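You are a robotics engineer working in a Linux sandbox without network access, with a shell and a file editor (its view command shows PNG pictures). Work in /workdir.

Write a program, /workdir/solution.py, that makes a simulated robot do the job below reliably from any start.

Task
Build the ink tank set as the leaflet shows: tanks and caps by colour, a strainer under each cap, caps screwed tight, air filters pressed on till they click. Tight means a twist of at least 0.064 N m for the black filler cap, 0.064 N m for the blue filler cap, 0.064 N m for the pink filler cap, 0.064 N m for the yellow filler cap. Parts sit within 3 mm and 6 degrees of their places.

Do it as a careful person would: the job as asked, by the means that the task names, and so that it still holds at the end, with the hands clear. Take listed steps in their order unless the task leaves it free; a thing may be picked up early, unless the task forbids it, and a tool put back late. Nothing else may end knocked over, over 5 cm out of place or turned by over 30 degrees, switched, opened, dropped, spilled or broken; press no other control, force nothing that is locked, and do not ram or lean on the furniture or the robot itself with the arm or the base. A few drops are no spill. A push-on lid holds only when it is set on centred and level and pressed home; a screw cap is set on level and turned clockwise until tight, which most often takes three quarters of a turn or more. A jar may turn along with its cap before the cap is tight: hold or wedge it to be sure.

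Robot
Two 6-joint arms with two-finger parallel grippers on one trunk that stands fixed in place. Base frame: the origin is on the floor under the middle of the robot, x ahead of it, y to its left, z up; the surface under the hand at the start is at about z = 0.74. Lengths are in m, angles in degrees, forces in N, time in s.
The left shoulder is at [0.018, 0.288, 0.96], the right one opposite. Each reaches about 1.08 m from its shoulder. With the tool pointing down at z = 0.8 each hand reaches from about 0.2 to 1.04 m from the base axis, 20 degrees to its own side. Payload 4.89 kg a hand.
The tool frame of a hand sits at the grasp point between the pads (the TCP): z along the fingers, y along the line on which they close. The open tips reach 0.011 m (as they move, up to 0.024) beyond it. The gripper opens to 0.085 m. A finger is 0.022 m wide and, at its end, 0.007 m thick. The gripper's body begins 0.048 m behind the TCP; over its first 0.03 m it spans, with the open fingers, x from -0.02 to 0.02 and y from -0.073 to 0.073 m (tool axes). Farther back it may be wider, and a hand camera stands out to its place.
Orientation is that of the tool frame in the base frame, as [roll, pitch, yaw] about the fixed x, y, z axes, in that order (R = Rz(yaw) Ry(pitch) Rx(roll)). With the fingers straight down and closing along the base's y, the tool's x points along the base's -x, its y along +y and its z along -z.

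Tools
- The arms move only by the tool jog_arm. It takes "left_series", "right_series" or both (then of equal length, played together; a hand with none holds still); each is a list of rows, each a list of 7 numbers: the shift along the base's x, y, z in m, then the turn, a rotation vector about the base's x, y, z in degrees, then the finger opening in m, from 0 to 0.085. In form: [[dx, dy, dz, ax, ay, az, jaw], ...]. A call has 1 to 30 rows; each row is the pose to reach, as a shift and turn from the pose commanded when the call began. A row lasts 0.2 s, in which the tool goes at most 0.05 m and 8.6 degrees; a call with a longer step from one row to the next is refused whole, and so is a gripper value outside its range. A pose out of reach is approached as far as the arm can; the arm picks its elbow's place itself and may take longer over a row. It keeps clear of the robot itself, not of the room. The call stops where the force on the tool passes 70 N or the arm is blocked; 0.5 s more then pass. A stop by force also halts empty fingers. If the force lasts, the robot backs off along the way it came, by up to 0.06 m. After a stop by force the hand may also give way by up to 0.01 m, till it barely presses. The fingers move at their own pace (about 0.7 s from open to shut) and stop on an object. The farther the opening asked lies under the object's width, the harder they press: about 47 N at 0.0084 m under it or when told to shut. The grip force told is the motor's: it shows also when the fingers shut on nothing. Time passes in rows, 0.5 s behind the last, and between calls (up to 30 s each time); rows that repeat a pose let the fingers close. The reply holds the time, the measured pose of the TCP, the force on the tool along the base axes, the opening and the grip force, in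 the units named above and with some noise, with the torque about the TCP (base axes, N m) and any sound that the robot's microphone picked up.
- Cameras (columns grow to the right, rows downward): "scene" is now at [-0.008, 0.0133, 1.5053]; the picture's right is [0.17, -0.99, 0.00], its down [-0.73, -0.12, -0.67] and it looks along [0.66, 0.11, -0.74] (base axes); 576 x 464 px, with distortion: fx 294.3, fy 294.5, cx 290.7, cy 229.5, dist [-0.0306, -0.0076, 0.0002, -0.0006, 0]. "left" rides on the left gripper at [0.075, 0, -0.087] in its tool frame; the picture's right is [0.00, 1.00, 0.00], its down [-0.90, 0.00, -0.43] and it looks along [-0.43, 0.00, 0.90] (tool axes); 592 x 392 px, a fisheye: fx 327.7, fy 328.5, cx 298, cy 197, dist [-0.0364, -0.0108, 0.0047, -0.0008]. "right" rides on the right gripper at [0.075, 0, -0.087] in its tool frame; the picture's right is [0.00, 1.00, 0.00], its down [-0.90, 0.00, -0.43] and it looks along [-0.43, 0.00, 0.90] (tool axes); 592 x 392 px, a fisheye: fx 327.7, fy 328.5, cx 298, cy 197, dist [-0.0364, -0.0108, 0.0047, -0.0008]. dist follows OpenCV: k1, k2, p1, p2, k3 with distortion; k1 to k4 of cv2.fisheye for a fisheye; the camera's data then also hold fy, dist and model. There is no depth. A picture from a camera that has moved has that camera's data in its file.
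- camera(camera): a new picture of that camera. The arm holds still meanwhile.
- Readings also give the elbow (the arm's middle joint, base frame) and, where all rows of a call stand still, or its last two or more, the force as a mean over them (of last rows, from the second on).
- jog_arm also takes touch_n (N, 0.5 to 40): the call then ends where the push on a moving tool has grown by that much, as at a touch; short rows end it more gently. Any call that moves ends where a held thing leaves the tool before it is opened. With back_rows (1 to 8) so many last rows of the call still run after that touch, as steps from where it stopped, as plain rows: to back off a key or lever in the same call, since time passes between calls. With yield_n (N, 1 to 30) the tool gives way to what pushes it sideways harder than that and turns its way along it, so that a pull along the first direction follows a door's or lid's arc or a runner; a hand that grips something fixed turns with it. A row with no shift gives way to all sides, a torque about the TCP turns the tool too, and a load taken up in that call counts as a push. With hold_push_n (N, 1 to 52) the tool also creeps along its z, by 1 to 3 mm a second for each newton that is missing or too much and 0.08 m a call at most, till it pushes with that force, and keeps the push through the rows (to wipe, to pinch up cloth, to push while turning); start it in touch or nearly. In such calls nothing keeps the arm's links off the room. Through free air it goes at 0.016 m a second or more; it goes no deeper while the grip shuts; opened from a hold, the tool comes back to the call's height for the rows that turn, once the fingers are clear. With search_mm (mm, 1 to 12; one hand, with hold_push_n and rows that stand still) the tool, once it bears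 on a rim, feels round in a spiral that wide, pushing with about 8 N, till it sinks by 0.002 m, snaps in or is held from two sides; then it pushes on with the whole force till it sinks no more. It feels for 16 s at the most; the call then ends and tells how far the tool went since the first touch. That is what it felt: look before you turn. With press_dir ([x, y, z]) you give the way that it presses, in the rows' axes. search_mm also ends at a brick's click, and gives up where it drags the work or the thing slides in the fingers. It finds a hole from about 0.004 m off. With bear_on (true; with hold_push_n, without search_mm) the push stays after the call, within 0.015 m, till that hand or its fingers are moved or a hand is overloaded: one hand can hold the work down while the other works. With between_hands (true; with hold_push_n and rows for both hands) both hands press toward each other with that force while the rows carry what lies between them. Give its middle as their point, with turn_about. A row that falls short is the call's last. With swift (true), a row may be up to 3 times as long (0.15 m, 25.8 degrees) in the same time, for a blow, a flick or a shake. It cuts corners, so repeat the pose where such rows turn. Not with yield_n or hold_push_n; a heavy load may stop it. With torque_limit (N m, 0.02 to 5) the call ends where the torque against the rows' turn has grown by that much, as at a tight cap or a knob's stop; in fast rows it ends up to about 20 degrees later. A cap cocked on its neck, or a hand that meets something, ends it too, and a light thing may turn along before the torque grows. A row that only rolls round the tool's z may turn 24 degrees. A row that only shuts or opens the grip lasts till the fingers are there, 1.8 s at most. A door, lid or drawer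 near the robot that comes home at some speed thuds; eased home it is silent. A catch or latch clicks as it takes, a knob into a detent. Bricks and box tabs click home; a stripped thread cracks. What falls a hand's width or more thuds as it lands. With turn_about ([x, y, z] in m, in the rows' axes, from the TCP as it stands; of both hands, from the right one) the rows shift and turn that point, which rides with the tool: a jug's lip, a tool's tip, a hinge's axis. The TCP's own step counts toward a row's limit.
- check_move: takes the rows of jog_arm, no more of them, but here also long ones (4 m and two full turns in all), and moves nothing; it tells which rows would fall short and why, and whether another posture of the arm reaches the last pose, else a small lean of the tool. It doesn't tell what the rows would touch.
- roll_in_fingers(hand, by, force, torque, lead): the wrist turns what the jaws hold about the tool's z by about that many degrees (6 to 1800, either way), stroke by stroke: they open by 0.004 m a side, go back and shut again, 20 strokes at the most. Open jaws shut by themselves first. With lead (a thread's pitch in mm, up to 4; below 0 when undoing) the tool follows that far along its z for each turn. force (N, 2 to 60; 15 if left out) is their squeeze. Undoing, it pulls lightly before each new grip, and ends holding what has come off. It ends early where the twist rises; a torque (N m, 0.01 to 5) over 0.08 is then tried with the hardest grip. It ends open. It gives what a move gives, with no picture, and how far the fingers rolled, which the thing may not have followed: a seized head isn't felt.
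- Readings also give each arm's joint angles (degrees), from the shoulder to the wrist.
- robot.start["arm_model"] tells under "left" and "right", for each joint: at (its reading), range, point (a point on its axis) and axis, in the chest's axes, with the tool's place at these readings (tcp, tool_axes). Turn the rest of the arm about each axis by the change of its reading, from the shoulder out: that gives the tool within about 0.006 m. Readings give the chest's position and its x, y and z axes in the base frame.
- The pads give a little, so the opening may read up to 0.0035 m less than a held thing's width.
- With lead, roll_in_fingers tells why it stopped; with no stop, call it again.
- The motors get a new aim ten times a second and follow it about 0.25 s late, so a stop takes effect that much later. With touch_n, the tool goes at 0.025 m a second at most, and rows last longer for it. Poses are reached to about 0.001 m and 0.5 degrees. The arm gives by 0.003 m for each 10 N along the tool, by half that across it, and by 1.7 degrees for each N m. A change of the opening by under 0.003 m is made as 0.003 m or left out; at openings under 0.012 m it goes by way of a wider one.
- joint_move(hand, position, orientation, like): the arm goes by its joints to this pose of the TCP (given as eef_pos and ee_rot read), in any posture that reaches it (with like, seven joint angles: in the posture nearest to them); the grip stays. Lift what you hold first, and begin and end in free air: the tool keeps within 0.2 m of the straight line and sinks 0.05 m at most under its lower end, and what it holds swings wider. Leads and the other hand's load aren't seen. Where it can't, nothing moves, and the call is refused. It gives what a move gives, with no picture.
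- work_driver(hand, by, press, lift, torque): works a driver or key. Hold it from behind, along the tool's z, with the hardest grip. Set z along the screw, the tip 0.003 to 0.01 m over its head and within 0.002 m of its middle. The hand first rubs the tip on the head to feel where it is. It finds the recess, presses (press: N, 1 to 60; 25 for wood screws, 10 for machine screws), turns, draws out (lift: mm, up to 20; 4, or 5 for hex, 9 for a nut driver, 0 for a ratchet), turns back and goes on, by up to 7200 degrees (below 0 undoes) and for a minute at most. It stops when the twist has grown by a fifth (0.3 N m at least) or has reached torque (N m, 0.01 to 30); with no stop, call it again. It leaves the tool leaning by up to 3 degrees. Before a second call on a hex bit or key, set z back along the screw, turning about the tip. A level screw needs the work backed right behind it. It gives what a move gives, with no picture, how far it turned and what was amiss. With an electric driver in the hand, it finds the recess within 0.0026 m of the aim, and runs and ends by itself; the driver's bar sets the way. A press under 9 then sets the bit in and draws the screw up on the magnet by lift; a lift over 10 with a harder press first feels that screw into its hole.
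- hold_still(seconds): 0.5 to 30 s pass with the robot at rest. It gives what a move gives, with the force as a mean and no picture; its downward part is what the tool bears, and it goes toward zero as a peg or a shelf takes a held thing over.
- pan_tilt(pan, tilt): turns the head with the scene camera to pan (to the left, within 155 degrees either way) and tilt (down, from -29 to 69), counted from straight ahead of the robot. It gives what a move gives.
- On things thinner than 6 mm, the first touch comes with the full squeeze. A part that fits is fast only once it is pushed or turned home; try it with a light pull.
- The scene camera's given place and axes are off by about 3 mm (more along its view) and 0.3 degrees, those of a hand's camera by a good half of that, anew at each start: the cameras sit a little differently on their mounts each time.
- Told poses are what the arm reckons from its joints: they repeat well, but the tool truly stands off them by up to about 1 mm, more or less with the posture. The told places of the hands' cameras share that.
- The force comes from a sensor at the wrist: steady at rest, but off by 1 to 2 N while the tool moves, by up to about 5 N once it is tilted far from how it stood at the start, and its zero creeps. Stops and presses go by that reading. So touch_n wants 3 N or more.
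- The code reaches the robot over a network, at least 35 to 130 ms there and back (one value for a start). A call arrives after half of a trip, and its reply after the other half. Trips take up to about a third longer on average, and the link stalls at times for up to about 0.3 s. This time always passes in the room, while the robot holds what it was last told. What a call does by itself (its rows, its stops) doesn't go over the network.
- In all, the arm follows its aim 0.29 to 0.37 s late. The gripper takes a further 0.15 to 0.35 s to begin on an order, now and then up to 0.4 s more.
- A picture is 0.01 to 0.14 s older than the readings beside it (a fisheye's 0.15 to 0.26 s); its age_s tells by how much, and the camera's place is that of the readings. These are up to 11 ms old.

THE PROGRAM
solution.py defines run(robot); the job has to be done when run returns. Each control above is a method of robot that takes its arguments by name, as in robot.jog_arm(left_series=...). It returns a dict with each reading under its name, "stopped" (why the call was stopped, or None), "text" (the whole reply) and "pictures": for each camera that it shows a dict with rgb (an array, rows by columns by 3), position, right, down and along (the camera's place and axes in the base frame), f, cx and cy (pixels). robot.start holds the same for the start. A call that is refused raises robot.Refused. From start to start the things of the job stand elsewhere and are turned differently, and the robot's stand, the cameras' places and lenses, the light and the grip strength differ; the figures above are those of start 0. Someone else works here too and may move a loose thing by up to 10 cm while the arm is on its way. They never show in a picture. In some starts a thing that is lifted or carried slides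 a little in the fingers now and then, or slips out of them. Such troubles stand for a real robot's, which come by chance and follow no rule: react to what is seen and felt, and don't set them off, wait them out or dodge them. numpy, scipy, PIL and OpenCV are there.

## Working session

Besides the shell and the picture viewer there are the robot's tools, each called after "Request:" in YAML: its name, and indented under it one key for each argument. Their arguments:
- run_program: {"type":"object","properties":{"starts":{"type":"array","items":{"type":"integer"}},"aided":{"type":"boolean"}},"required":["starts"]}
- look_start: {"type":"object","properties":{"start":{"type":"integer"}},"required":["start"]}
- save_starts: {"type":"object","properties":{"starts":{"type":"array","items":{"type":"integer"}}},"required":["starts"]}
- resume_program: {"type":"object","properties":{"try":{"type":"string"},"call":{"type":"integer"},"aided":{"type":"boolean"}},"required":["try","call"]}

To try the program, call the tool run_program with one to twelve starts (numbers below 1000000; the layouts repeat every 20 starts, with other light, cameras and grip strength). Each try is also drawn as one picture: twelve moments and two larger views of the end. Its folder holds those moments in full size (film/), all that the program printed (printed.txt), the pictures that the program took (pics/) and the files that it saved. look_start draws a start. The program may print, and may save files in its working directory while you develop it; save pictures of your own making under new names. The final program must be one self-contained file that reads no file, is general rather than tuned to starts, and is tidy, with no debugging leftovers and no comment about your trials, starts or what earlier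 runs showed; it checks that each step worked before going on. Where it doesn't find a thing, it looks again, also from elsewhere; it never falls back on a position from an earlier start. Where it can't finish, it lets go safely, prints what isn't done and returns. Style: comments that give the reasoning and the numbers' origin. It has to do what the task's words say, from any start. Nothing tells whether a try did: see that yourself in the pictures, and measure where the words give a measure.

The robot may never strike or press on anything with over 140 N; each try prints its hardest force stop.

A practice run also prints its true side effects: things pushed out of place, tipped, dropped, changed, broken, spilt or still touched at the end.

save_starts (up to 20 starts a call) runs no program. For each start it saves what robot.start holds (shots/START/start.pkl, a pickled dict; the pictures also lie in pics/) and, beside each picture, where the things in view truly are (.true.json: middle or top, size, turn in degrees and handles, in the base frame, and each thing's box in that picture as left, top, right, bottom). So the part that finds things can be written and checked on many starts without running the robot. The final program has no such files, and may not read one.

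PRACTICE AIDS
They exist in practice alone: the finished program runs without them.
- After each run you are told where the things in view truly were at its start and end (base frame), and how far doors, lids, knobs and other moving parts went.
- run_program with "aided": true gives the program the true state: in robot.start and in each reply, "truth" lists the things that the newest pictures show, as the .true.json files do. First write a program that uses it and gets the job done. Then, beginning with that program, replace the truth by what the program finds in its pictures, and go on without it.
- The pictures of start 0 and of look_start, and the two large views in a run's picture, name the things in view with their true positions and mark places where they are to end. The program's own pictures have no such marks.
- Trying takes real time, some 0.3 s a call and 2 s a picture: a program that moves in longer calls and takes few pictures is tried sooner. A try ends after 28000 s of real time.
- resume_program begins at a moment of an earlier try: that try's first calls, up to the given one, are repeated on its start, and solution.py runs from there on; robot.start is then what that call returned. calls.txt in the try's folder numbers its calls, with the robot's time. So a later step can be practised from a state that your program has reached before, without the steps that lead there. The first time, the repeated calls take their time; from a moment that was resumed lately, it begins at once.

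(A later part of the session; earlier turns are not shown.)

```bash
cd /workdir; cat src/60_hand.py src/70_plans.py
```

```text
# ---------------------------------------------------------------- moving a hand

DOWN = np.diag([-1.0, 1.0, -1.0, 1.0])     # the tool pointing down, its camera toward the robot
OPEN = 0.085
GIVE = np.array([0.15, 0.15, 0.3]) * MM    # how far the arm gives for each newton


class Setback(Exception):
    """A step didn't work. The part in work is looked at afresh and tried again."""


def tool_at(point, yaw=0.0, pitch=0.0):
    """A tool pose; `pitch` swings the fingers forward, away from the camera's side."""
    return shift(*point) @ turn(z=yaw) @ turn(y=-pitch) @ DOWN


def tool_yaw(tool):
    return np.degrees(np.arctan2(-tool[0, 1], tool[1, 1]))


def tool_lean(tool):
    return 180 - lean_of(tool)


def raised(pose, height):
    return shift(z=height) @ pose


def at_height(pose, z):
    return raised(pose, z - pose[2, 3])


class Hand:
    """One arm with its gripper and camera. The arm's sizes are those of robot.start["arm_model"]:
    links of 0.425 and 0.392 m, a wrist 0.133 m to the side, 0.1 m out and 0.242 m to the TCP.

    `aim` is the commanded pose and `load` the part in the fingers. `held` and `mount` are the
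    poses of that part and of the camera in the tool's frame."""

    def __init__(self, robot, name, readings):
        self.robot, self.name, self.readings = robot, name, readings
        self.side = 1 if name == "left" else -1
        self.base = np.array([0.06, 0.42 * self.side, 0.96])
        self.home = tool_at([0.47, 0.6 * self.side, 1.08])     # out of the other arm's way
        self.aim, self.jaw = self.pose, OPEN
        self.mount = self.load = self.held = None
        self.calibrated = False
        self.sounds = []

    def reading(self, key):
        return self.readings[f"{self.name}_{key}"]

    @property
    def pose(self):
        pose = shift(*self.reading("eef_pos"))
        pose[:3, :3] = Rotation.from_euler("xyz", self.reading("ee_rot"), degrees=True).as_matrix()
        return pose

    @property
    def force(self):
        return np.array(self.reading("contact_force"))

    @property
    def twist(self):
        """The torque about the vertical, above 0 against a clockwise turn."""
        return self.reading("ft_torque")[2]

    @property
    def grips_something(self):
        return self.reading("gripper_width") > self.jaw + 1.5 * MM and self.reading("grasp_force") > 5

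    def call(self, tool, **arguments):
        reply = getattr(self.robot, tool)(**arguments)
        self.readings.update(reply)
        if reply.get("heard"):
            self.sounds.append(str(reply["heard"]))
        return reply

    def heading(self, tool):
        """The direction in which the arm points when the tool has this pose."""
        x, y, _ = carry(tool, [0, 0, -0.242]) - self.base
        return np.degrees(np.arctan2(y, x) + self.side * np.arcsin(min(0.133 / np.hypot(x, y), 1)))

    def roll(self, tool):
        """The last joint's angle, which has to stay within 175 degrees."""
        return wrap(tool_yaw(tool) - self.heading(tool))

    def wrist(self, tool):
        """The middles of the wrist's joints, from the tool to the forearm's end."""
        heading = np.radians(self.heading(tool))
        sideways = np.array([-np.sin(heading), np.cos(heading), 0])
        last = carry(tool, [0, 0, -0.242])
        middle = last - 0.1 * unit(np.cross(tool[:3, 2], sideways))
        return np.array([last, middle, middle - sideways * ((middle - self.base) @ sideways)])

    def stretch(self, tool):
        """How far the arm is stretched beyond 0.803 m, at which the elbow is still well bent."""
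        return norm(self.wrist(tool)[2] - self.base) - 0.803

    def reaches(self, tool):
        """Within reach, and not so far across that it would meet the other arm at rest."""
        return (-0.55 < self.stretch(tool) <= 0 and abs(self.roll(tool)) < 168
                and tool[1, 3] * self.side > -0.28)

    def path(self, start, goal, pace=0.045):
        """The poses of the rows from start to goal, turning the way that the last joint allows."""
        yaws = tool_yaw(start), tool_yaw(goal)
        swing = self.roll(goal) - self.roll(start) + wrap(self.heading(goal) - self.heading(start))
        tilts = [turn_between(DOWN, turn(z=-yaw) @ pose) for yaw, pose in zip(yaws, (start, goal))]
        way = goal[:3, 3] - start[:3, 3]
        count = int(max(norm(way) / pace, np.hypot(swing, norm(tilts[1] - tilts[0])) / 8)) + 1
        return [shift(*start[:3, 3] + way * s) @ turn(z=yaws[0] + swing * s)
                @ turn(*tilts[0] + (tilts[1] - tilts[0]) * s) @ DOWN
                for s in np.arange(1, count + 1) / count]

    def follow(self, poses, **options):
        """Play poses as rows, 30 a call. Returns why the hand was stopped, if it was."""
        for first in range(0, len(poses), 30):
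            chunk = poses[first:first + 30]
            rows = [[*map(float, pose[:3, 3] - self.aim[:3, 3]),
                     *map(float, turn_between(self.aim, pose)), float(self.jaw)] for pose in chunk]
            stopped = self.call("jog_arm", **{self.name + "_series": rows}, **options)["stopped"]
            if not stopped:
                self.reckon(chunk[-1])
                continue
            if "row's line" in stopped:
                self.reckon(min(chunk, key=lambda pose: norm(pose[:3, 3] - self.pose[:3, 3])))
            else:
                self.aim = self.pose
            return stopped
        return None

    def reckon(self, expected):
        """Rows count from the commanded pose, which isn't told. The joints move in steps of about
        1 mm or 0.5 degrees, so a smaller miss says little about it; a larger one is believed."""
        give = np.where(np.abs(self.force) > 3, self.force, 0) * GIVE
        miss = self.pose[:3, 3] - give - expected[:3, 3]
        twist = turn_between(expected, self.pose)
        self.aim = turn(*twist * np.where(np.abs(twist) > 0.8, 1, 0.2)) @ expected
        self.aim[:3, 3] = expected[:3, 3] + miss * np.where(np.abs(miss) > 1.2 * MM, 1, 0.2)

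    def move(self, *goals, pace=0.045, rest=0, **options):
        poses = [self.aim]
        for goal in goals:
            poses += self.path(poses[-1], goal, pace)
        return self.follow(poses[1:] + poses[-1:] * rest, **options)

    def go(self, *goals, **options):
        """A move that must arrive, with its load."""
        stopped = self.move(*goals, **options)
        if not stopped and norm(self.pose[:3, 3] - goals[-1][:3, 3]) > 3 * MM:
            stopped = self.move(goals[-1], **options)       # the arm was still giving at the start
        if self.load and not self.grips_something:
            raise Setback(f"the {self.load.name} slipped out of the fingers")
        if stopped or norm(self.pose[:3, 3] - goals[-1][:3, 3]) > 8 * MM:
            raise Setback(f"the {self.name} hand didn't get there: {stopped or 'out of reach'}")

    def set_jaw(self, opening):
        self.jaw = float(np.clip(opening, 0, OPEN))
        self.follow([self.aim] * 3)

    def spin(self, angle, step=22, **options):
        """Roll the tool clockwise, by `step` degrees a row at most."""
        angles = np.linspace(0, angle, int(abs(angle) / step) + 2)[1:]
        return self.follow([self.aim @ turn(z=angle) for angle in angles], **options)

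    def ease(self):
        """Take back a push that is still commanded, or the hand would sink once it lets go."""
        if self.force[2] > 2.5:
            self.move(raised(self.aim, self.force[2] * GIVE[2]))

    def look(self):
        picture = self.call("camera", camera=self.name)["pictures"][self.name]
        if self.mount is None:
            self.mount = inv(self.pose) @ told_pose(picture)
        fingers = gripper_shape(self.reading("gripper_width"))
        return View(picture, self.pose @ self.mount, [(fingers, self.pose)])


# ---------------------------------------------------------------- planning grips and ways

CLEAR = TABLE + 0.128      # 11 mm over the tallest thing but the leaflet: a cap not yet screwed down
ROOM = -2.5 * MM           # the least room for the hand, whose model is oversized

Grip = namedtuple("Grip", "hand tool width")       # `tool` is the tool's pose in the part's frame


def open_for(width):
    return width + 12 * MM


def lowest_tip(tool, width):
    return carry(tool, [[x, 0, tip_reach(width)] for x in (-0.011, 0.011)])[:, 2].min()


def may_lean(tool, slack=0):
    """At 58 degrees the wrist comes near the table, and at 41 to its own side the camera does."""
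    return tool_lean(tool) < 58 + slack and tool[2, 0] > -np.sin(np.radians(41 + slack))


def grips_on(part, hand, pitches):
    """The grips that close level across the part's axis, with the tips off what it lies on."""
    way = part.way
    floor = part.heights.min() if part.is_round else TABLE
    for yaw, pitch in itertools.product(range(0, 360, 15 if part.is_round else 90), pitches):
        width = way.widths[yaw % 180 != 0] * MM
        if open_for(width) > OPEN:
            continue
        tool = part.pose @ tool_at([0, 0, way.grip * MM], yaw, pitch) \
            @ shift(z=way.bite * MM - tip_reach(width))
        if abs(tool[2, 1]) < 0.12 and may_lean(tool):
            tool = raised(tool, max(0, floor + 1.8 * MM - lowest_tip(tool, width)))
            if part.gaps(carry(tool, hand_points(round(open_for(width), 3)))).min() > 0:
                yield Grip(hand, inv(part.pose) @ tool, width)


def over(part, tool, width):
    """The tool pose raised until the tips are 10 mm above the part."""
    return raised(tool, part.heights.max() + 10 * MM - lowest_tip(tool, width))


def room_for(bench, hand, tool, width, *but):
    """How near the open hand and its wrist (joints of 60 mm radius) come to other things."""
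    if not hand.reaches(tool):
        return -np.inf
    points, wrist = carry(tool, hand_points(round(open_for(width), 3))), hand.wrist(tool)
    return min(bench.gaps(points, *but).min(), bench.gaps(wrist, *but).min() - 0.06,
               wrist[:, 2].min() - TABLE - 0.06)


def ranked_grips(bench, part, grips, least=ROOM):
    """The grips that can be made, best first: with 8 mm of room, little lean and little roll."""
    ranked = []
    for grip in grips:
        tool = part.pose @ grip.tool
        if grip.hand.reaches(over(part, tool, grip.width)):
            room = room_for(bench, grip.hand, tool, grip.width, part)
            if room > least:
                ranked.append((-min(room / MM, 8) + tool_lean(tool) / 8
                               + abs(grip.hand.roll(tool)) / 60, grip))
    return [grip for _, grip in sorted(ranked, key=lambda r: r[0])]


def free_spots(bench, part, hand):
    """Up to 20 spots, among those where things have stood, that the hand reaches easily: first
    those with 8 cm of room round them that are near the holder."""
    stood = np.array(bench.seen_at)
    grid = np.stack(np.meshgrid(*[np.arange(low, high, 0.02) for low, high
                                  in zip(stood.min(0), stood.max(0))]), -1).reshape(-1, 2)
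    grid = grid[Delaunay(stood).find_simplex(grid) >= 0]
    room = bench.gaps(np.c_[grid, np.full(len(grid), TABLE + 3 * MM)], part)
    room -= norm(part.corners[:, :2]).max()
    spots = []
    for k in np.argsort(0.15 * norm(grid - bench.holder.trace[:2]) - np.minimum(room, 0.08)):
        x, y = grid[k]
        if room[k] > 15 * MM and y * hand.side > -0.15 and hand.reaches(tool_at([x + 0.03, y, CLEAR])) \
                and all(norm(grid[k] - spot) > 0.035 for spot in spots):
            spots.append(grid[k])
    return spots[:20]


def aloft(hand, tool):
    """The pose raised until hand and load pass over all things, and drawn back into reach."""
    low = lowest_tip(tool, hand.jaw)
    if hand.load:
        low = min(low, carry(tool @ hand.held, hand.load.corners)[:, 2].min())
    tool = raised(tool, max(0, CLEAR - low))
    while hand.stretch(tool) > 0:
        tool = shift(*unit((hand.base - tool[:3, 3])[:2]) * 3 * MM) @ tool
    return tool


def route(bench, hand, goal):
    """The poses from above the hand to above the goal, drawn toward the robot as far as it takes
    to keep off the leaflet, which is too tall to pass over."""
    def room(tool):
        if bench.leaflet.pose is None:
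            return np.inf
        points = carry(tool, hand_points(OPEN)[::5])
        if hand.load:
            points = np.r_[points, carry(tool @ hand.held, hand.load.corners)]
        return bench.leaflet.gaps(points).min()

    start, end = aloft(hand, hand.aim), aloft(hand, goal)
    wanted = min(0.04, room(start), room(end)) - 5 * MM
    for back in (0, 0.04, 0.08, 0.12, 0.18, 0.24):
        stops = [start, shift(-back) @ start, shift(-back) @ end, end] if back else [start, end]
        poses = [aloft(hand, pose) for a, b in zip(stops, stops[1:]) for pose in hand.path(a, b)]
        if min(map(room, poses)) > wanted:
            break
    return [start] + poses
```

```bash
cd /workdir; cat src/80_handling.py
```

```text
# ---------------------------------------------------------------- finding, taking, setting down

# Tool places (x, z) and pitches from which the hand cameras see the table. The fingers hide a
# strip on either side, so the far places are closer together than the pictures are wide.
FAR, NEAR = (0.73, 1.10, -21), (0.56, 1.06, -10)
IN_FINGERS = (2, 0.6, 4, 0.5, 5, 0.5)      # how a part can slide between the pads (mm, degrees)
SLANTS = range(-150, 151, 5)               # pitches to try on a fallen part


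def slides(bite):
    """First guesses at a part's move between the pads, in the tool's frame, the likeliest first:
    out along the fingers, across them, and about the pads."""
    pads = shift(z=tip_reach(0) - bite)
    return [shift(x * MM, 0, z * MM) @ pads @ turn(y=tilt) @ inv(pads)
            for tilt, (x, z) in itertools.product((0, -15, 15),
                                                  ((0, 0), (0, 6), (0, 12), (-6, 0), (6, 0)))]


class Handler:
    """Moves things about with either hand, one at a time."""

    def __init__(self, robot):
        self.robot, self.bench = robot, Bench()
        readings = dict(robot.start)
        self.left, self.right = self.hands = [Hand(robot, name, readings) for name in ("left", "right")]
        self.reference = None       # the load's pose in the tool's frame, as the camera sees it
        self.errand = None          # the hand that is to fit the next part, and that part's goal

    def travel(self, hand, goal):
        """Go up, across over all things, and down by feel. The other arm gets out of the way."""
        for other in self.hands:
            if other is not hand and norm(other.aim[:3, 3] - other.home[:3, 3]) > 0.1:
                other.go(*route(self.bench, other, other.home))
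        poses = route(self.bench, hand, goal)
        if norm(poses[-1][:3, 3] - goal[:3, 3]) < 2 * MM:
            hand.go(*poses, rest=2)
        else:
            hand.go(*poses)
            hand.go(goal, pace=0.005, touch_n=6, rest=1)

    def look(self, hand):
        """A picture, in which the part in the fingers is measured in case it has slid. What lies
        behind it can mislead a fit, so a slide is believed only if the old outline has gone."""
        view = hand.look()
        if hand.load:
            shape = hand.load.shape
            best = edge_share(view, shape, hand.pose @ self.reference)
            if best < 0.75:
                best, now = max(best + 0.15, 0.6), hand.pose @ self.reference
                for slide in slides(hand.load.way.bite * MM):
                    pose = self.fit_in_fingers(hand, view, slide @ self.reference).pose
                    share = edge_share(view, shape, pose)
                    if share > best:
                        best, now = share + 0.05, pose
                slide = inv(hand.pose) @ now @ inv(self.reference)
                hand.held, self.reference = slide @ hand.held, slide @ self.reference
            view.cover.append((shape, hand.pose @ hand.held))
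        return view

    @staticmethod
    def fit_in_fingers(hand, view, held):
        across = abs(held[1, 1]) > 0.7      # whether the jaws close along the part's y or its x
        freedom = np.array(IN_FINGERS)[[0, 1, 2, 3, 4, 5] if across else [1, 0, 2, 4, 3, 5]]
        return Fit([view], hand.load.shape, hand.pose @ held, freedom, (12, 8, 5, 3, 2, 2))

    def survey(self, afresh=False):
        """Picture the whole table and seek all that is missing; `afresh`, all that is loose too."""
        left, right, bench, views = self.left, self.right, self.bench, []
        for hand, y, (x, z, pitch) in ((right, -0.25, NEAR), (right, -0.28, FAR), (right, -0.08, FAR),
                                       (left, 0.55, NEAR), (left, 0.55, FAR), (left, 0.34, FAR),
                                       (left, 0.12, FAR), (left, 0.12, NEAR)):
            if not hand.load:
                hand.jaw = OPEN
            self.travel(hand, aloft(hand, tool_at([x, y, z], 0, pitch)))
            views.append(self.look(hand))
            if len(views) == 1 and bench.leaflet.pose is None:      # both arms are out of its way
                picture = self.robot.camera(camera="scene")["pictures"]["scene"]
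                views.append(View(picture, told_pose(picture)))
        if afresh:
            for part in bench.known(bench.leaflet, bench.stand, *bench.fitted()):
                bench.put(part, None)
        bench.locate(views)
        if afresh:
            bench.locate(views, fallen=True)

    def find(self, part):
        """Look for a part round its trace from three sides, and then all over the table."""
        if part.trace is not None:
            hand = next((hand for hand in self.hands if hand.load),
                        self.left if part.trace[1] > -0.05 else self.right)
            views = []
            for swing in (0, 70, -70):
                spot = tool_at([*part.trace[:2], 1.0])
                tool = tool_at(spot[:3, 3], hand.heading(spot) + swing, -15)
                if not hand.load:
                    hand.jaw = OPEN
                self.travel(hand, aloft(hand, tool))
                views.append(self.look(hand))
                self.bench.locate(views, fallen=True, only=part)
                if part.pose is not None:
                    return
        self.survey(afresh=True)
        if part.pose is None:
            raise Setback(f"the {part.name} can't be found")

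    def sight(self, part, view):
        """Correct a part's pose by a close picture. It must be within 12 mm of where it was."""
        before = part.pose
        if self.bench.confirm(part, view):
            return
        self.bench.put(part, None)
        self.bench.locate([view], fallen=True, only=part)
        if part.pose is None or not alike(part, before, part.pose):
            raise Setback(f"the {part.name} isn't where it was")

    def calibrate(self, hand):
        """Find how the camera sits on its mount. Rolling the wrist over the holder moves no other
        joint, so whatever the three pictures disagree on comes from the mount."""
        bench, holder = self.bench, self.bench.holder
        centre = aloft(hand, tool_at(holder.trace))
        self.travel(hand, tool_at(centre[:3, 3], hand.heading(centre) - 100))
        views = [hand.look()]
        for _ in range(2):
            hand.spin(-100)
            hand.go(hand.aim, rest=1)
            views.append(hand.look())
        fit = Fit(views, bench.whole_set().shape, holder.pose, (6, 6, 0.5, 0.1, 0.1, 3), WIDE,
                  bench.others(holder, *bench.fitted()), mount_freedom=(2, 2, 2.5, 0.2, 0.2, 0.2))
        if fit.score < 0.55:
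            bench.put(holder, None)
            raise Setback("the holder isn't where it was")
        hand.mount, hand.calibrated = hand.mount @ fit.mount, True
        bench.put(holder, fit.pose)

    def pick(self, part, grip):
        """Look at the part from just above, take it, and note how it sits in the fingers."""
        hand, bench = grip.hand, self.bench
        hand.jaw = open_for(grip.width)
        if part is bench.plate:     # its ends show only from higher up
            self.travel(hand, aloft(hand, part.pose @ grip.tool))
            self.sight(part, hand.look())
        self.travel(hand, over(part, part.pose @ grip.tool, grip.width))
        before = part.pose
        self.sight(part, hand.look())
        if part.is_round and abs(before[2, 2]) > 0.9:
            bench.put(part, shift(*part.trace - before[:3, 3]) @ before)
        tool = part.pose @ grip.tool
        if room_for(bench, hand, tool, grip.width, part) < ROOM:
            raise Setback(f"the {part.name} needs another grip")
        hand.go(over(part, tool, grip.width))
        hand.go(tool, pace=0.004, touch_n=5)
        hand.set_jaw(grip.width - part.way.squeeze * MM)
        if not hand.grips_something or abs(hand.reading("gripper_width") - grip.width) > 3.5 * MM:
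            raise Setback(f"the fingers didn't close on the {part.name}")
        if part.is_round and part.upright:
            part.pose = standing(part.trace, tool_yaw(hand.pose), part.trace[2])
        hand.load, hand.held, bench.carried = part, inv(hand.pose) @ part.pose, part
        hand.held[1, 3] -= carry(hand.held, UP * part.way.grip * MM)[1]     # the jaws centre it
        # The picture gives the line of sight to it, and its support the place on that line.
        view = hand.look()
        fit = self.fit_in_fingers(hand, view, hand.held)
        self.reference = hand.held
        if fit.score > 0.4:
            middle = part.corners.mean(0)
            spot = view.on_level([view.pixels(carry(fit.pose, middle))], carry(part.pose, middle)[2])
            self.reference = inv(hand.pose) @ fit.pose
            hand.held = shift(*carry(inv(hand.pose), spot[0]) - carry(hand.held, middle)) @ hand.held
            if not part.is_round:
                hand.held = hand.held @ turn(*fit.step[3:] * np.abs(part.pose[2, :3]))
        lifted = over(part, tool, grip.width)
        bench.put(part, None)
        hand.go(lifted, pace=0.012)

    def let_go(self, hand):
        if hand.load:
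            self.bench.put(hand.load, hand.pose @ hand.held)
        hand.load = self.bench.carried = None
        hand.ease()
        hand.set_jaw(open_for(hand.reading("gripper_width")))

    def rise(self, hand):
        hand.go(aloft(hand, hand.aim), pace=0.025)

    def takings(self, part, least=ROOM):
        """The grips that will do for the errand, best first: from straight above, across the
        part's y, and with room for the hand at the goal as well."""
        bench, (hand, goal) = self.bench, self.errand
        return ranked_grips(bench, part, [
            grip for grip in grips_on(part, hand, [0]) if part.upright and (
                part.is_round or abs(grip.tool[1, 1]) > 0.9
                and room_for(bench, hand, raised(goal @ grip.tool, 0.02), grip.width,
                             part, bench.holder, *bench.fitted()) > ROOM)], least)

    def rightings(self, part, least=ROOM):
        """The grips with which either hand can take the part and stand it up, best first. A fallen
        part is gripped aslant, so that the hand's swing to the other side rights it."""
        pitches = (0, -20, 20, -35, 35) if part.upright else SLANTS
        return ranked_grips(self.bench, part, [
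            grip for hand in self.hands for grip in grips_on(part, hand, pitches)
            if may_lean(grip.tool)], least)

    def usable_at(self, part, pose):
        """Whether the next grip would have room to spare if the part lay there."""
        before, part.pose = part.pose, pose
        grips = (self.takings if part.upright else self.rightings)(part, 4 * MM)
        part.pose = before
        return bool(grips)

    def places_for(self, part, grip, upright, slack=0, usable=True):
        """Free poses on the table in which the grip can leave the part, upright or on its side."""
        bench, hand, rests = self.bench, grip.hand, [np.eye(4)]
        if not upright and part.is_round:
            rests = [lying(norm(part.corners[:, :2]).max() / MM, 0, 90, 0)
                     @ turn(z=spin - tool_yaw(grip.tool)) for spin in (0, 180)]
        elif not upright:
            rests = [rest for rest in part.rests if lean_of(rest) > 45]
        for rest in rests:
            tool = rest @ grip.tool
            if not may_lean(tool, slack) or abs(tool[2, 1]) > 0.2:
                continue
            for spot in free_spots(bench, part, self.errand[0]):
                for swing in (0, 90, -90, 45, -45, 135, -135):
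                    yaw = hand.heading(tool_at([*spot, CLEAR])) + swing - tool_yaw(tool)
                    pose = standing(spot, yaw) @ rest
                    if room_for(bench, hand, pose @ grip.tool, grip.width, part) > 4 * MM \
                            and bench.gaps(carry(pose, part.corners), part).min() > 15 * MM \
                            and (not usable or self.usable_at(part, pose)):
                        yield pose
                        break

    def set_down(self, hand):
        """Leave the load on a spot that a picture shows to be bare table."""
        part, taken = hand.load, []
        grip = Grip(hand, inv(hand.held), hand.reading("gripper_width"))
        for pose in itertools.chain(*[self.places_for(part, grip, upright, 4, usable)
                                      for usable in (True, False) for upright in (True, False)]):
            if any(norm(pose[:3, 3] - spot) < 0.06 for spot in taken):
                continue
            self.travel(hand, aloft(hand, pose @ inv(hand.held)))
            view = self.look(hand)
            ring = np.concatenate([circle_points(pose[:3, 3], radius)[0]
                                   for radius in np.arange(5 * MM, part.radius + 0.015, 5 * MM)])
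            ring[:, 2] = TABLE
            pixels = view.pixels(ring[view.shows(ring, self.bench.others())])
            if len(pixels) and view.sample(view.colours["table"], pixels).mean() < 0.9:
                taken.append(pose[:3, 3])
                continue
            tool = pose @ inv(hand.held)
            self.travel(hand, raised(tool, 10 * MM))
            hand.move(raised(tool, -8 * MM), pace=0.0012, touch_n=4)
            self.let_go(hand)
            self.bench.put(part, pose)
            self.rise(hand)
            return
        raise Setback(f"there is no free spot for the {part.name}")

    def relocate(self, part):
        """Bring a part that is out of reach, hemmed in or fallen to where it can be taken well.
        One that can't be righted where it lies, or is upside down, is first laid elsewhere."""
        for upright in (True, False):
            grips = self.rightings(part) if upright else ranked_grips(self.bench, part, [
                grip for hand in self.hands for grip in grips_on(part, hand, SLANTS)])
            for grip in grips:
                if next(self.places_for(part, grip, upright), None) is not None:
                    self.pick(part, grip)
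                    self.set_down(grip.hand)
                    return
        self.bench.put(part, None)
        raise Setback(f"no hand can get at the {part.name}")
```

```bash
cd /workdir; cat src/90_job.py; cat trace.py; cat summ.py sub.py
```

```text
# ---------------------------------------------------------------- the job

TRIES = 8           # for each part
THREAD = 3 * MM     # a cap sinks by this much a turn, and runs down in two turns
SNUG = 0.09         # N m: the 0.064 asked for, and more than the sensor's noise on top
TIGHT = 0.14        # N m: the twist aimed at; the pads slip on a cap at about 0.24


def pecks():
    """Offsets on a triangular grid of unit step, the nearest first."""
    grid = [np.array([i + j / 2, j * np.sqrt(3) / 2]) for i in range(-3, 4) for j in range(-3, 4)]
    return sorted((p for p in grid if norm(p) < 2.1), key=lambda p: round(norm(p), 3))


class Job(Handler):
    """Builds the set in the leaflet's order."""

    def steps(self):
        """For each step: the parts that would do, and the bay (None for the plate)."""
        bench = self.bench
        yield from (([tank], bay) for bay, tank in enumerate(bench.tanks))
        yield [bench.plate], None
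        yield from ((bench.strainers, bay) for bay in range(4))
        yield from (([cap], bay) for bay, cap in enumerate(bench.caps))
        yield from ((bench.filters, bay) for bay in range(4))

    def build(self):
        steps = list(self.steps())
        try:
            self.persist(self.survey)
            while steps:
                self.install(*steps[0])
                steps.pop(0)
        except Setback as setback:
            print("Stopped:", setback)
            for parts, bay in steps:
                print("Not done:", parts[0].name, "" if bay is None else f"in the {INKS[bay]} bay")
        self.withdraw()

    def persist(self, action):
        """Repeat an action until it works, freeing the hands after each setback."""
        for attempt in range(TRIES):
            try:
                if attempt:
                    self.free_hands()
                return action()
            except (Setback, self.robot.Refused) as setback:
                reason = str(setback)
                print("Again, since", reason)
        raise Setback(reason)

    def free_hands(self):
        """Set down what is still held and rise. What has slipped out has to be found anew."""
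        for hand in self.hands:
            part = hand.load
            if part and hand.grips_something:
                self.set_down(hand)
            elif part or aloft(hand, hand.aim)[2, 3] > hand.aim[2, 3] + 2 * MM:
                self.let_go(hand)
                if part:
                    self.bench.put(part, None)
                self.rise(hand)

    def withdraw(self):
        try:
            self.persist(self.free_hands)
        except Setback as setback:
            print("Not done: letting go, since", setback)
        for hand in self.hands:
            hand.move(*route(self.bench, hand, hand.home))

    def install(self, parts, bay):
        """Fit one of the parts. What a try has achieved is kept for the next."""
        before = self.bench.fitted()

        def attempt():
            if self.bench.holder.pose is None:
                self.find(self.bench.holder)
            x = 0 if bay is None else BAYS[bay]
            seat = shift(x * MM, *np.array(parts[0].way.seat) * MM)
            hand = self.hand_for(seat)
            if not hand.calibrated:
                self.calibrate(hand)
            part = next((p for p in parts if p.seat is not None and p not in before), None)
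            if part is None:
                part = self.fetch(hand, [p for p in parts if p.seat is None], seat)
                self.insert(hand, part, seat, bay)
            else:
                self.inspect(hand, part)
            if part.kind in ("plate", "cap", "filter"):
                {"plate": self.press_plate, "cap": self.screw, "filter": self.click}[part.kind](hand, part)
            self.inspect(hand, part)

        self.persist(attempt)

    def hand_for(self, seat):
        spot = carry(self.bench.holder.pose, seat[:3, 3])
        for hand in self.hands:
            if hand.stretch(tool_at([*spot[:2], CLEAR + 0.02])) < 0 and spot[1] * hand.side > -0.25:
                return hand
        raise Setback("the holder is out of reach")

    def fetch(self, hand, parts, seat):
        """Take whichever of the parts is easiest."""
        self.errand = hand, self.bench.holder.pose @ seat
        for _ in range(5):
            known = [part for part in parts if part.pose is not None]
            known.sort(key=lambda part: (not part.upright, norm(part.trace - hand.base)))
            if not known:
                self.find(parts[0])
                continue
            for part in known:
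                for grip in self.takings(part)[:1]:
                    self.pick(part, grip)
                    return part
            self.relocate(known[0])
        raise Setback(f"the {parts[0].name} can't be brought into reach")

    def along_row(self, hand, point):
        """The tool pose at a point of the holder's frame with the jaws closing along the row,
        if possible with the camera at the front, away from the leaflet."""
        tools = [self.bench.holder.pose @ tool_at(point, yaw) for yaw in (90, -90)]
        return max(tools, key=lambda tool: (abs(hand.roll(tool)) < 120) - abs(hand.roll(tool)) / 1e3)

    def view_set(self, hand, tool_of, aside):
        """Look at the set from beside `tool_of()`, and follow it if it has been moved."""
        holder = self.bench.holder
        for _ in range(3):
            self.travel(hand, aloft(hand, tool_of() @ shift(*np.array(aside) * MM)))
            view = self.look(hand)
            try:
                self.sight(holder, view)
                return view
            except Setback:
                if holder.pose is None:
                    self.find(holder)
        raise Setback("the holder can't be made out")

    def insert(self, hand, part, seat, bay):
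        """Lower the held part into its place. If it lands on the rim it is lifted and tried a
        little to the side: sliding it would drag the tank, which is loose in its bay."""
        bench, way = self.bench, part.way
        spin = np.eye(4)
        if part.is_round:
            spin = turn(z=tool_yaw(self.along_row(hand, seat[:3, 3])) - yaw_of(bench.holder.pose))

        def goal():
            return raised(bench.holder.pose @ seat @ spin, way.rest * MM) @ inv(hand.held)

        view = self.view_set(hand, goal, way.aside)
        if part.is_round:
            tank = bench.tanks[bay]
            fit = Fit([view], socket(part, tank), tank.pose, (2, 2, 0.01, 0, 0, 0), (5, 3, 2, 2),
                      bench.others(tank, *bench.strainers))
            if fit.score > 0.5 and fit.count > 8:
                seat = shift(*fit.step[:2] * MM) @ seat
        if tool_lean(goal()) > 8:
            raise Setback(f"the {part.name} has turned in the fingers")
        self.travel(hand, raised(goal(), (way.entry + 4) * MM))
        offsets = pecks()
        for count in range(len(offsets)):
            target = shift(*offsets.pop(0) * way.play * MM) @ goal()
            if count:
                start = raised(target, (way.entry + 3) * MM)
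                hand.go(at_height(hand.aim, start[2, 3]), start, pace=0.01, rest=1)
            hand.move(raised(target, -5 * MM), pace=0.0012, touch_n=4)
            if not hand.grips_something:
                raise Setback(f"the {part.name} slipped out of the fingers")
            if hand.pose[2, 3] > goal()[2, 3] + 2.8 * MM:
                before = goal()
                self.look(hand)         # a part that has slid in the fingers stops the hand higher
                if norm(goal()[:3, 3] - before[:3, 3]) > 1 * MM:
                    offsets = pecks()
            if hand.pose[2, 3] <= goal()[2, 3] + 2.8 * MM:
                break
        else:
            raise Setback(f"the {part.name} doesn't go in")
        if part.is_round:
            seat = shift(*carry(inv(bench.holder.pose) @ hand.pose, hand.held[:3, 3])[:2], seat[2, 3])
        part.seat = seat
        hand.sounds.clear()
        self.let_go(hand)
        bench.put(bench.holder, bench.holder.pose)
        if part.kind != "cap":
            self.rise(hand)

    def inspect(self, hand, part):
        """See that the part is in its place; if not, it has to be found and fitted anew."""
        bench = self.bench
        view = self.view_set(hand, lambda: self.along_row(hand, part.seat[:3, 3]), (-20, 0))
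        shape = part.shape[:1] if part.kind == "strainer" else part.shape
        fit = Fit([view], shape, part.pose, (2, 2, 2, 1, 1, 0 if part.is_round else 1),
                  others=bench.others(part))
        if fit.score < 0.4 or norm(fit.step[:3]) > 4 + part.way.rest:
            part.seat = None
            bench.put(part, None)
            raise Setback(f"the {part.name} isn't seen in its place")

    def feel(self, hand, point, pushes=()):
        """Touch a point of the holder's frame with the shut finger tips, and push with each force
        until something snaps. Returns how much too high it is."""
        tool = raised(self.along_row(hand, point), tip_reach(0))
        hand.jaw = 0.0
        self.travel(hand, raised(tool, 10 * MM))
        if not hand.move(raised(tool, -4 * MM), pace=0.0012, touch_n=4):
            raise Setback("there was nothing to touch")
        for push in pushes:
            if not any("snap" in sound for sound in hand.sounds):
                hand.follow([hand.aim] * 5, hold_push_n=push)
        height = hand.pose[2, 3] - tool[2, 3]
        self.rise(hand)
        return height

    def press_plate(self, hand, plate):
        """The plate may hang on a neck: a light push between the outer necks drops it home."""
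        for x in (-52, 52):
            if self.feel(hand, np.array([x, 4, PLATE_TOP]) * MM, [12]) > 2.5 * MM:
                raise Setback("the cover plate doesn't go down")

    def click(self, hand, part):
        """Push the filter on, no harder than it takes; such fits need up to 45 N."""
        top = part.seat[:3, 3] + UP * FILTER_TOP * MM
        self.feel(hand, top, (18, 28, 38, 50))
        if not any("snap" in sound for sound in hand.sounds):
            raise Setback("the air filter didn't click")

    def screw(self, hand, cap):
        """Turn the cap clockwise, stroke by stroke, until it is tight; briskly only while it is
        known to be far from down."""
        way, width = cap.way, cap.way.widths[0] * MM
        axis = carry(self.bench.holder.pose, cap.seat[:3, 3])
        axis[2] += THREAD + (way.grip - way.bite) * MM + tip_reach(width)
        just_set_on = norm(hand.aim[:3, 3] - axis) < 10 * MM
        hand.jaw = open_for(width)
        if not just_set_on:
            self.travel(hand, tool_at(axis, hand.heading(tool_at(axis))))
        for count in range(7):
            hand.spin(hand.roll(hand.aim) - 158)
            hand.go(tool_at(axis, tool_yaw(hand.aim)))
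            zero = hand.twist
            hand.set_jaw(width - way.squeeze * MM)
            if not hand.grips_something:
                raise Setback(f"the fingers didn't close on the {cap.name}")
            tight = self.stroke(hand, zero, 18 if just_set_on and count < 2 else 9.5)
            self.let_go(hand)
            if tight:
                break
        self.rise(hand)
        if not tight:
            raise Setback(f"the {cap.name} doesn't get tight")
        if self.feel(hand, cap.seat[:3, 3] + UP * CAP_TOP * MM) > 2 * MM:
            raise Setback(f"the {cap.name} is stiff but not down")

    @staticmethod
    def stroke(hand, zero, step):
        """Turn as far as the wrist goes. The push keeps the cap in its thread and gives the holder
        the friction on the table not to turn along. Where the twist rises, go on in small steps
        and measure it at rest. Returns whether the cap is tight."""
        while hand.roll(hand.aim) > -110:
            stopped = hand.spin(hand.roll(hand.aim) + 115, step, hold_push_n=8, torque_limit=0.08)
            if stopped or hand.twist - zero > 0.05:
                twists = []
                while len(twists) < 10 and hand.roll(hand.aim) > -162 and hand.twist - zero < TIGHT:
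                    hand.spin(4, hold_push_n=12)
                    twists.append(hand.twist - zero)
                if hand.twist - zero > TIGHT or np.mean(twists[-3:] or [0]) > SNUG:
                    return True
        return False


def run(robot):
    Job(robot).build()


# ======================= development tracing (not part of the final program)
import sys as _sys, time as _time, traceback as _tb
np.set_printoptions(precision=2,suppress=True,linewidth=200)
def P3(p): return 'None' if p is None else '(%.1f %.1f %.1f) y%.1f l%.1f'%(*(p[:3,3]*1000),yaw_of(p),lean_of(p))
def T3(p): return '(%.1f %.1f %.1f) y%.1f l%.1f'%(*(p[:3,3]*1000),tool_yaw(p),tool_lean(p))
def H3(p): return '(%.1f %.1f %.1f) %s'%(*(p[:3,3]*1000),turn_between(DOWN,p).round(1))
def _who(skip=2):
    f=_sys._getframe(skip); n=[]
    while f and len(n)<3:
        c=f.f_code.co_name
        if c not in('follow','move','go','_call','_fit','_look','w','<lambda>','<listcomp>','attempt','persist','install','build','run','<module>'): n.append(c)
        if c=='run': break
        f=f.f_back
    return '<'.join(n)
_N=[0]; _T0=_time.time(); _c0=Hand.call
def _call(self,tool,**a):
    r=_c0(self,tool,**a); _N[0]+=1
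    opt={k:v for k,v in a.items() if not k.endswith('series')}
    extra=[l[:28] if 'as much as was asked' in l else l[:150] for l in r['text'].split('\n') if not l.startswith(('left_','right_','chest','head','clock','left joints','right joints','truth')) and l.strip()]
    if tool=='camera': print('  #%d %s cam %s r%.0f'%(_N[0],self.name[0],_who(),_time.time()-_T0))
    else: print('  #%d r%.0f t%.0f %s %s n%d %s -> %s F%s Tz%.3f w%.1f/%.1f g%.0f %s'%(_N[0],_time.time()-_T0,r['clock'],self.name[0],_who(),len(a.get(self.name+'_series',[])),opt or '',T3(self.pose),self.force,self.reading('ft_torque')[2],self.reading('gripper_width')*1000,self.jaw*1000,self.reading('grasp_force'),extra or ''))
    return r
Hand.call=_call
_f0=Fit.__init__
def _fit(self,*a,**k):
    _f0(self,*a,**k); w=_who()
    if not w.startswith('search'): print('    fit',w,'%.2f/%d'%(self.score,self.count),self.step,P3(self.pose))
Fit.__init__=_fit
def _wrap(cls,name,after=None):
    f=getattr(cls,name)
    def w(self,*a,**k):
        print('>>',name,[getattr(x,'name',None) or (x[0].name if isinstance(x,list) and hasattr(x[0],'name') else x if isinstance(x,int) else '') for x in a],'cpu %.0f'%_time.process_time())
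        r=f(self,*a,**k)
        if after: after(self,r,*a,**k)
        return r
    setattr(cls,name,w)
def _loc(self,r,views,fallen=False,only=None):
    for p in ([only] if only else self.parts): print('    at',p.name,P3(p.pose))
_wrap(Bench,'locate',_loc)
_wrap(Handler,'calibrate',lambda s,r,h:print('    mount',np.round(h.mount[:3].ravel(),5).tolist()))
_wrap(Handler,'pick',lambda s,r,p,g:print('    held',H3(g.hand.held),'ref',H3(s.reference)))
_l0=Handler.look
def _look(self,hand):
    b=hand.held; v=_l0(self,hand)
    if hand.load and not np.allclose(hand.held,b,atol=1e-5): print('    SLIDE',hand.load.name,H3(b),'->',H3(hand.held))
    return v
Handler.look=_look
_wrap(Job,'feel',lambda s,r,*a:print('    height %.1f'%(r*1000)))
for _n in('survey','find','set_down','relocate'): _wrap(Handler,_n)
for _n in('install','insert','inspect','screw','free_hands'): _wrap(Job,_n)
_r0=run
def run(robot):
    t0=_time.time()
    try: _r0(robot)
    finally: print('END real %.0f cpu %.0f calls %d'%(_time.time()-t0,_time.process_time(),_N[0]))
import sys,re
for run in sys.argv[1:]:
    L=open(run+'/printed.txt').read().split('\n'); out=[]; cur=None
    print('==',run,L[-2] if len(L)>1 else '')
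    t=0
    for i,l in enumerate(L):
        m=re.search(r' t(\d+) ',l)
        if m and l.startswith('  #'): t=int(m[1])
        if l.startswith('>> install'):
            cur=dict(name=re.sub(r"[\[\]',]|cpu \d+","",l[11:]).strip(),t=t,pecks=0,ev=[],line=i+1); out.append(cur)
        if cur is None:
            if l.startswith(('Again','Stopped','Traceback')) or l.endswith(' None'): print('   ',l)
            continue
        if re.search(r" [lr] insert n\d+ \{'touch_n': 4",l): cur['pecks']+=1
        if l.startswith(('Again','Stopped','Trace')): cur['ev'].append('L%d %s'%(i+1,l.replace('Again, since ','!')))
        if 'SLIDE' in l: cur['ev'].append('L%d SLIDE%s'%(i+1,l.split('->')[1]))
        if l.startswith(('>> find','>> relocate','>> survey')): cur['ev'].append('L%d %s'%(i+1,l.split()[1]))
        m=re.search(r"heard: ([^']*)",l)
        if m and m[1]!='snap': cur['ev'].append('L%d heard %s'%(i+1,m[1]))
    s=''
    for c in out:
        if c['ev'] : 
            ev=c['ev'] if len(c['ev'])<12 else c['ev'][:8]+['...%d more'%(len(c['ev'])-10)]+c['ev'][-2:]
            s+='\n  %s t%d p%d: %s\n'%(c['name'],c['t'],c['pecks'],'; '.join(ev))
        else: s+=' %s:%d'%(c['name'].split()[-2][:3] if c['name'][-1].isdigit() else 'pla',c['pecks'])
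    print(s.replace('\n\n','\n'))
def sub(f,a,b,n=1):
    import glob
    f=glob.glob('/workdir/src/%s*'%f)[0] if f.isdigit() else f
    s=open(f).read(); assert s.count(a)>=1,(f,a); assert n==0 or s.count(a)==n,(f,a,s.count(a)); open(f,'w').write(s.replace(a,b))
def block(f,start,end,new):
    import glob
    f=glob.glob('/workdir/src/%s*'%f)[0] if f.isdigit() else f
    s=open(f).read(); a=s.index(start); b=s.index(end,a+1) if end else len(s); open(f,'w').write(s[:a]+new+s[b:])
```

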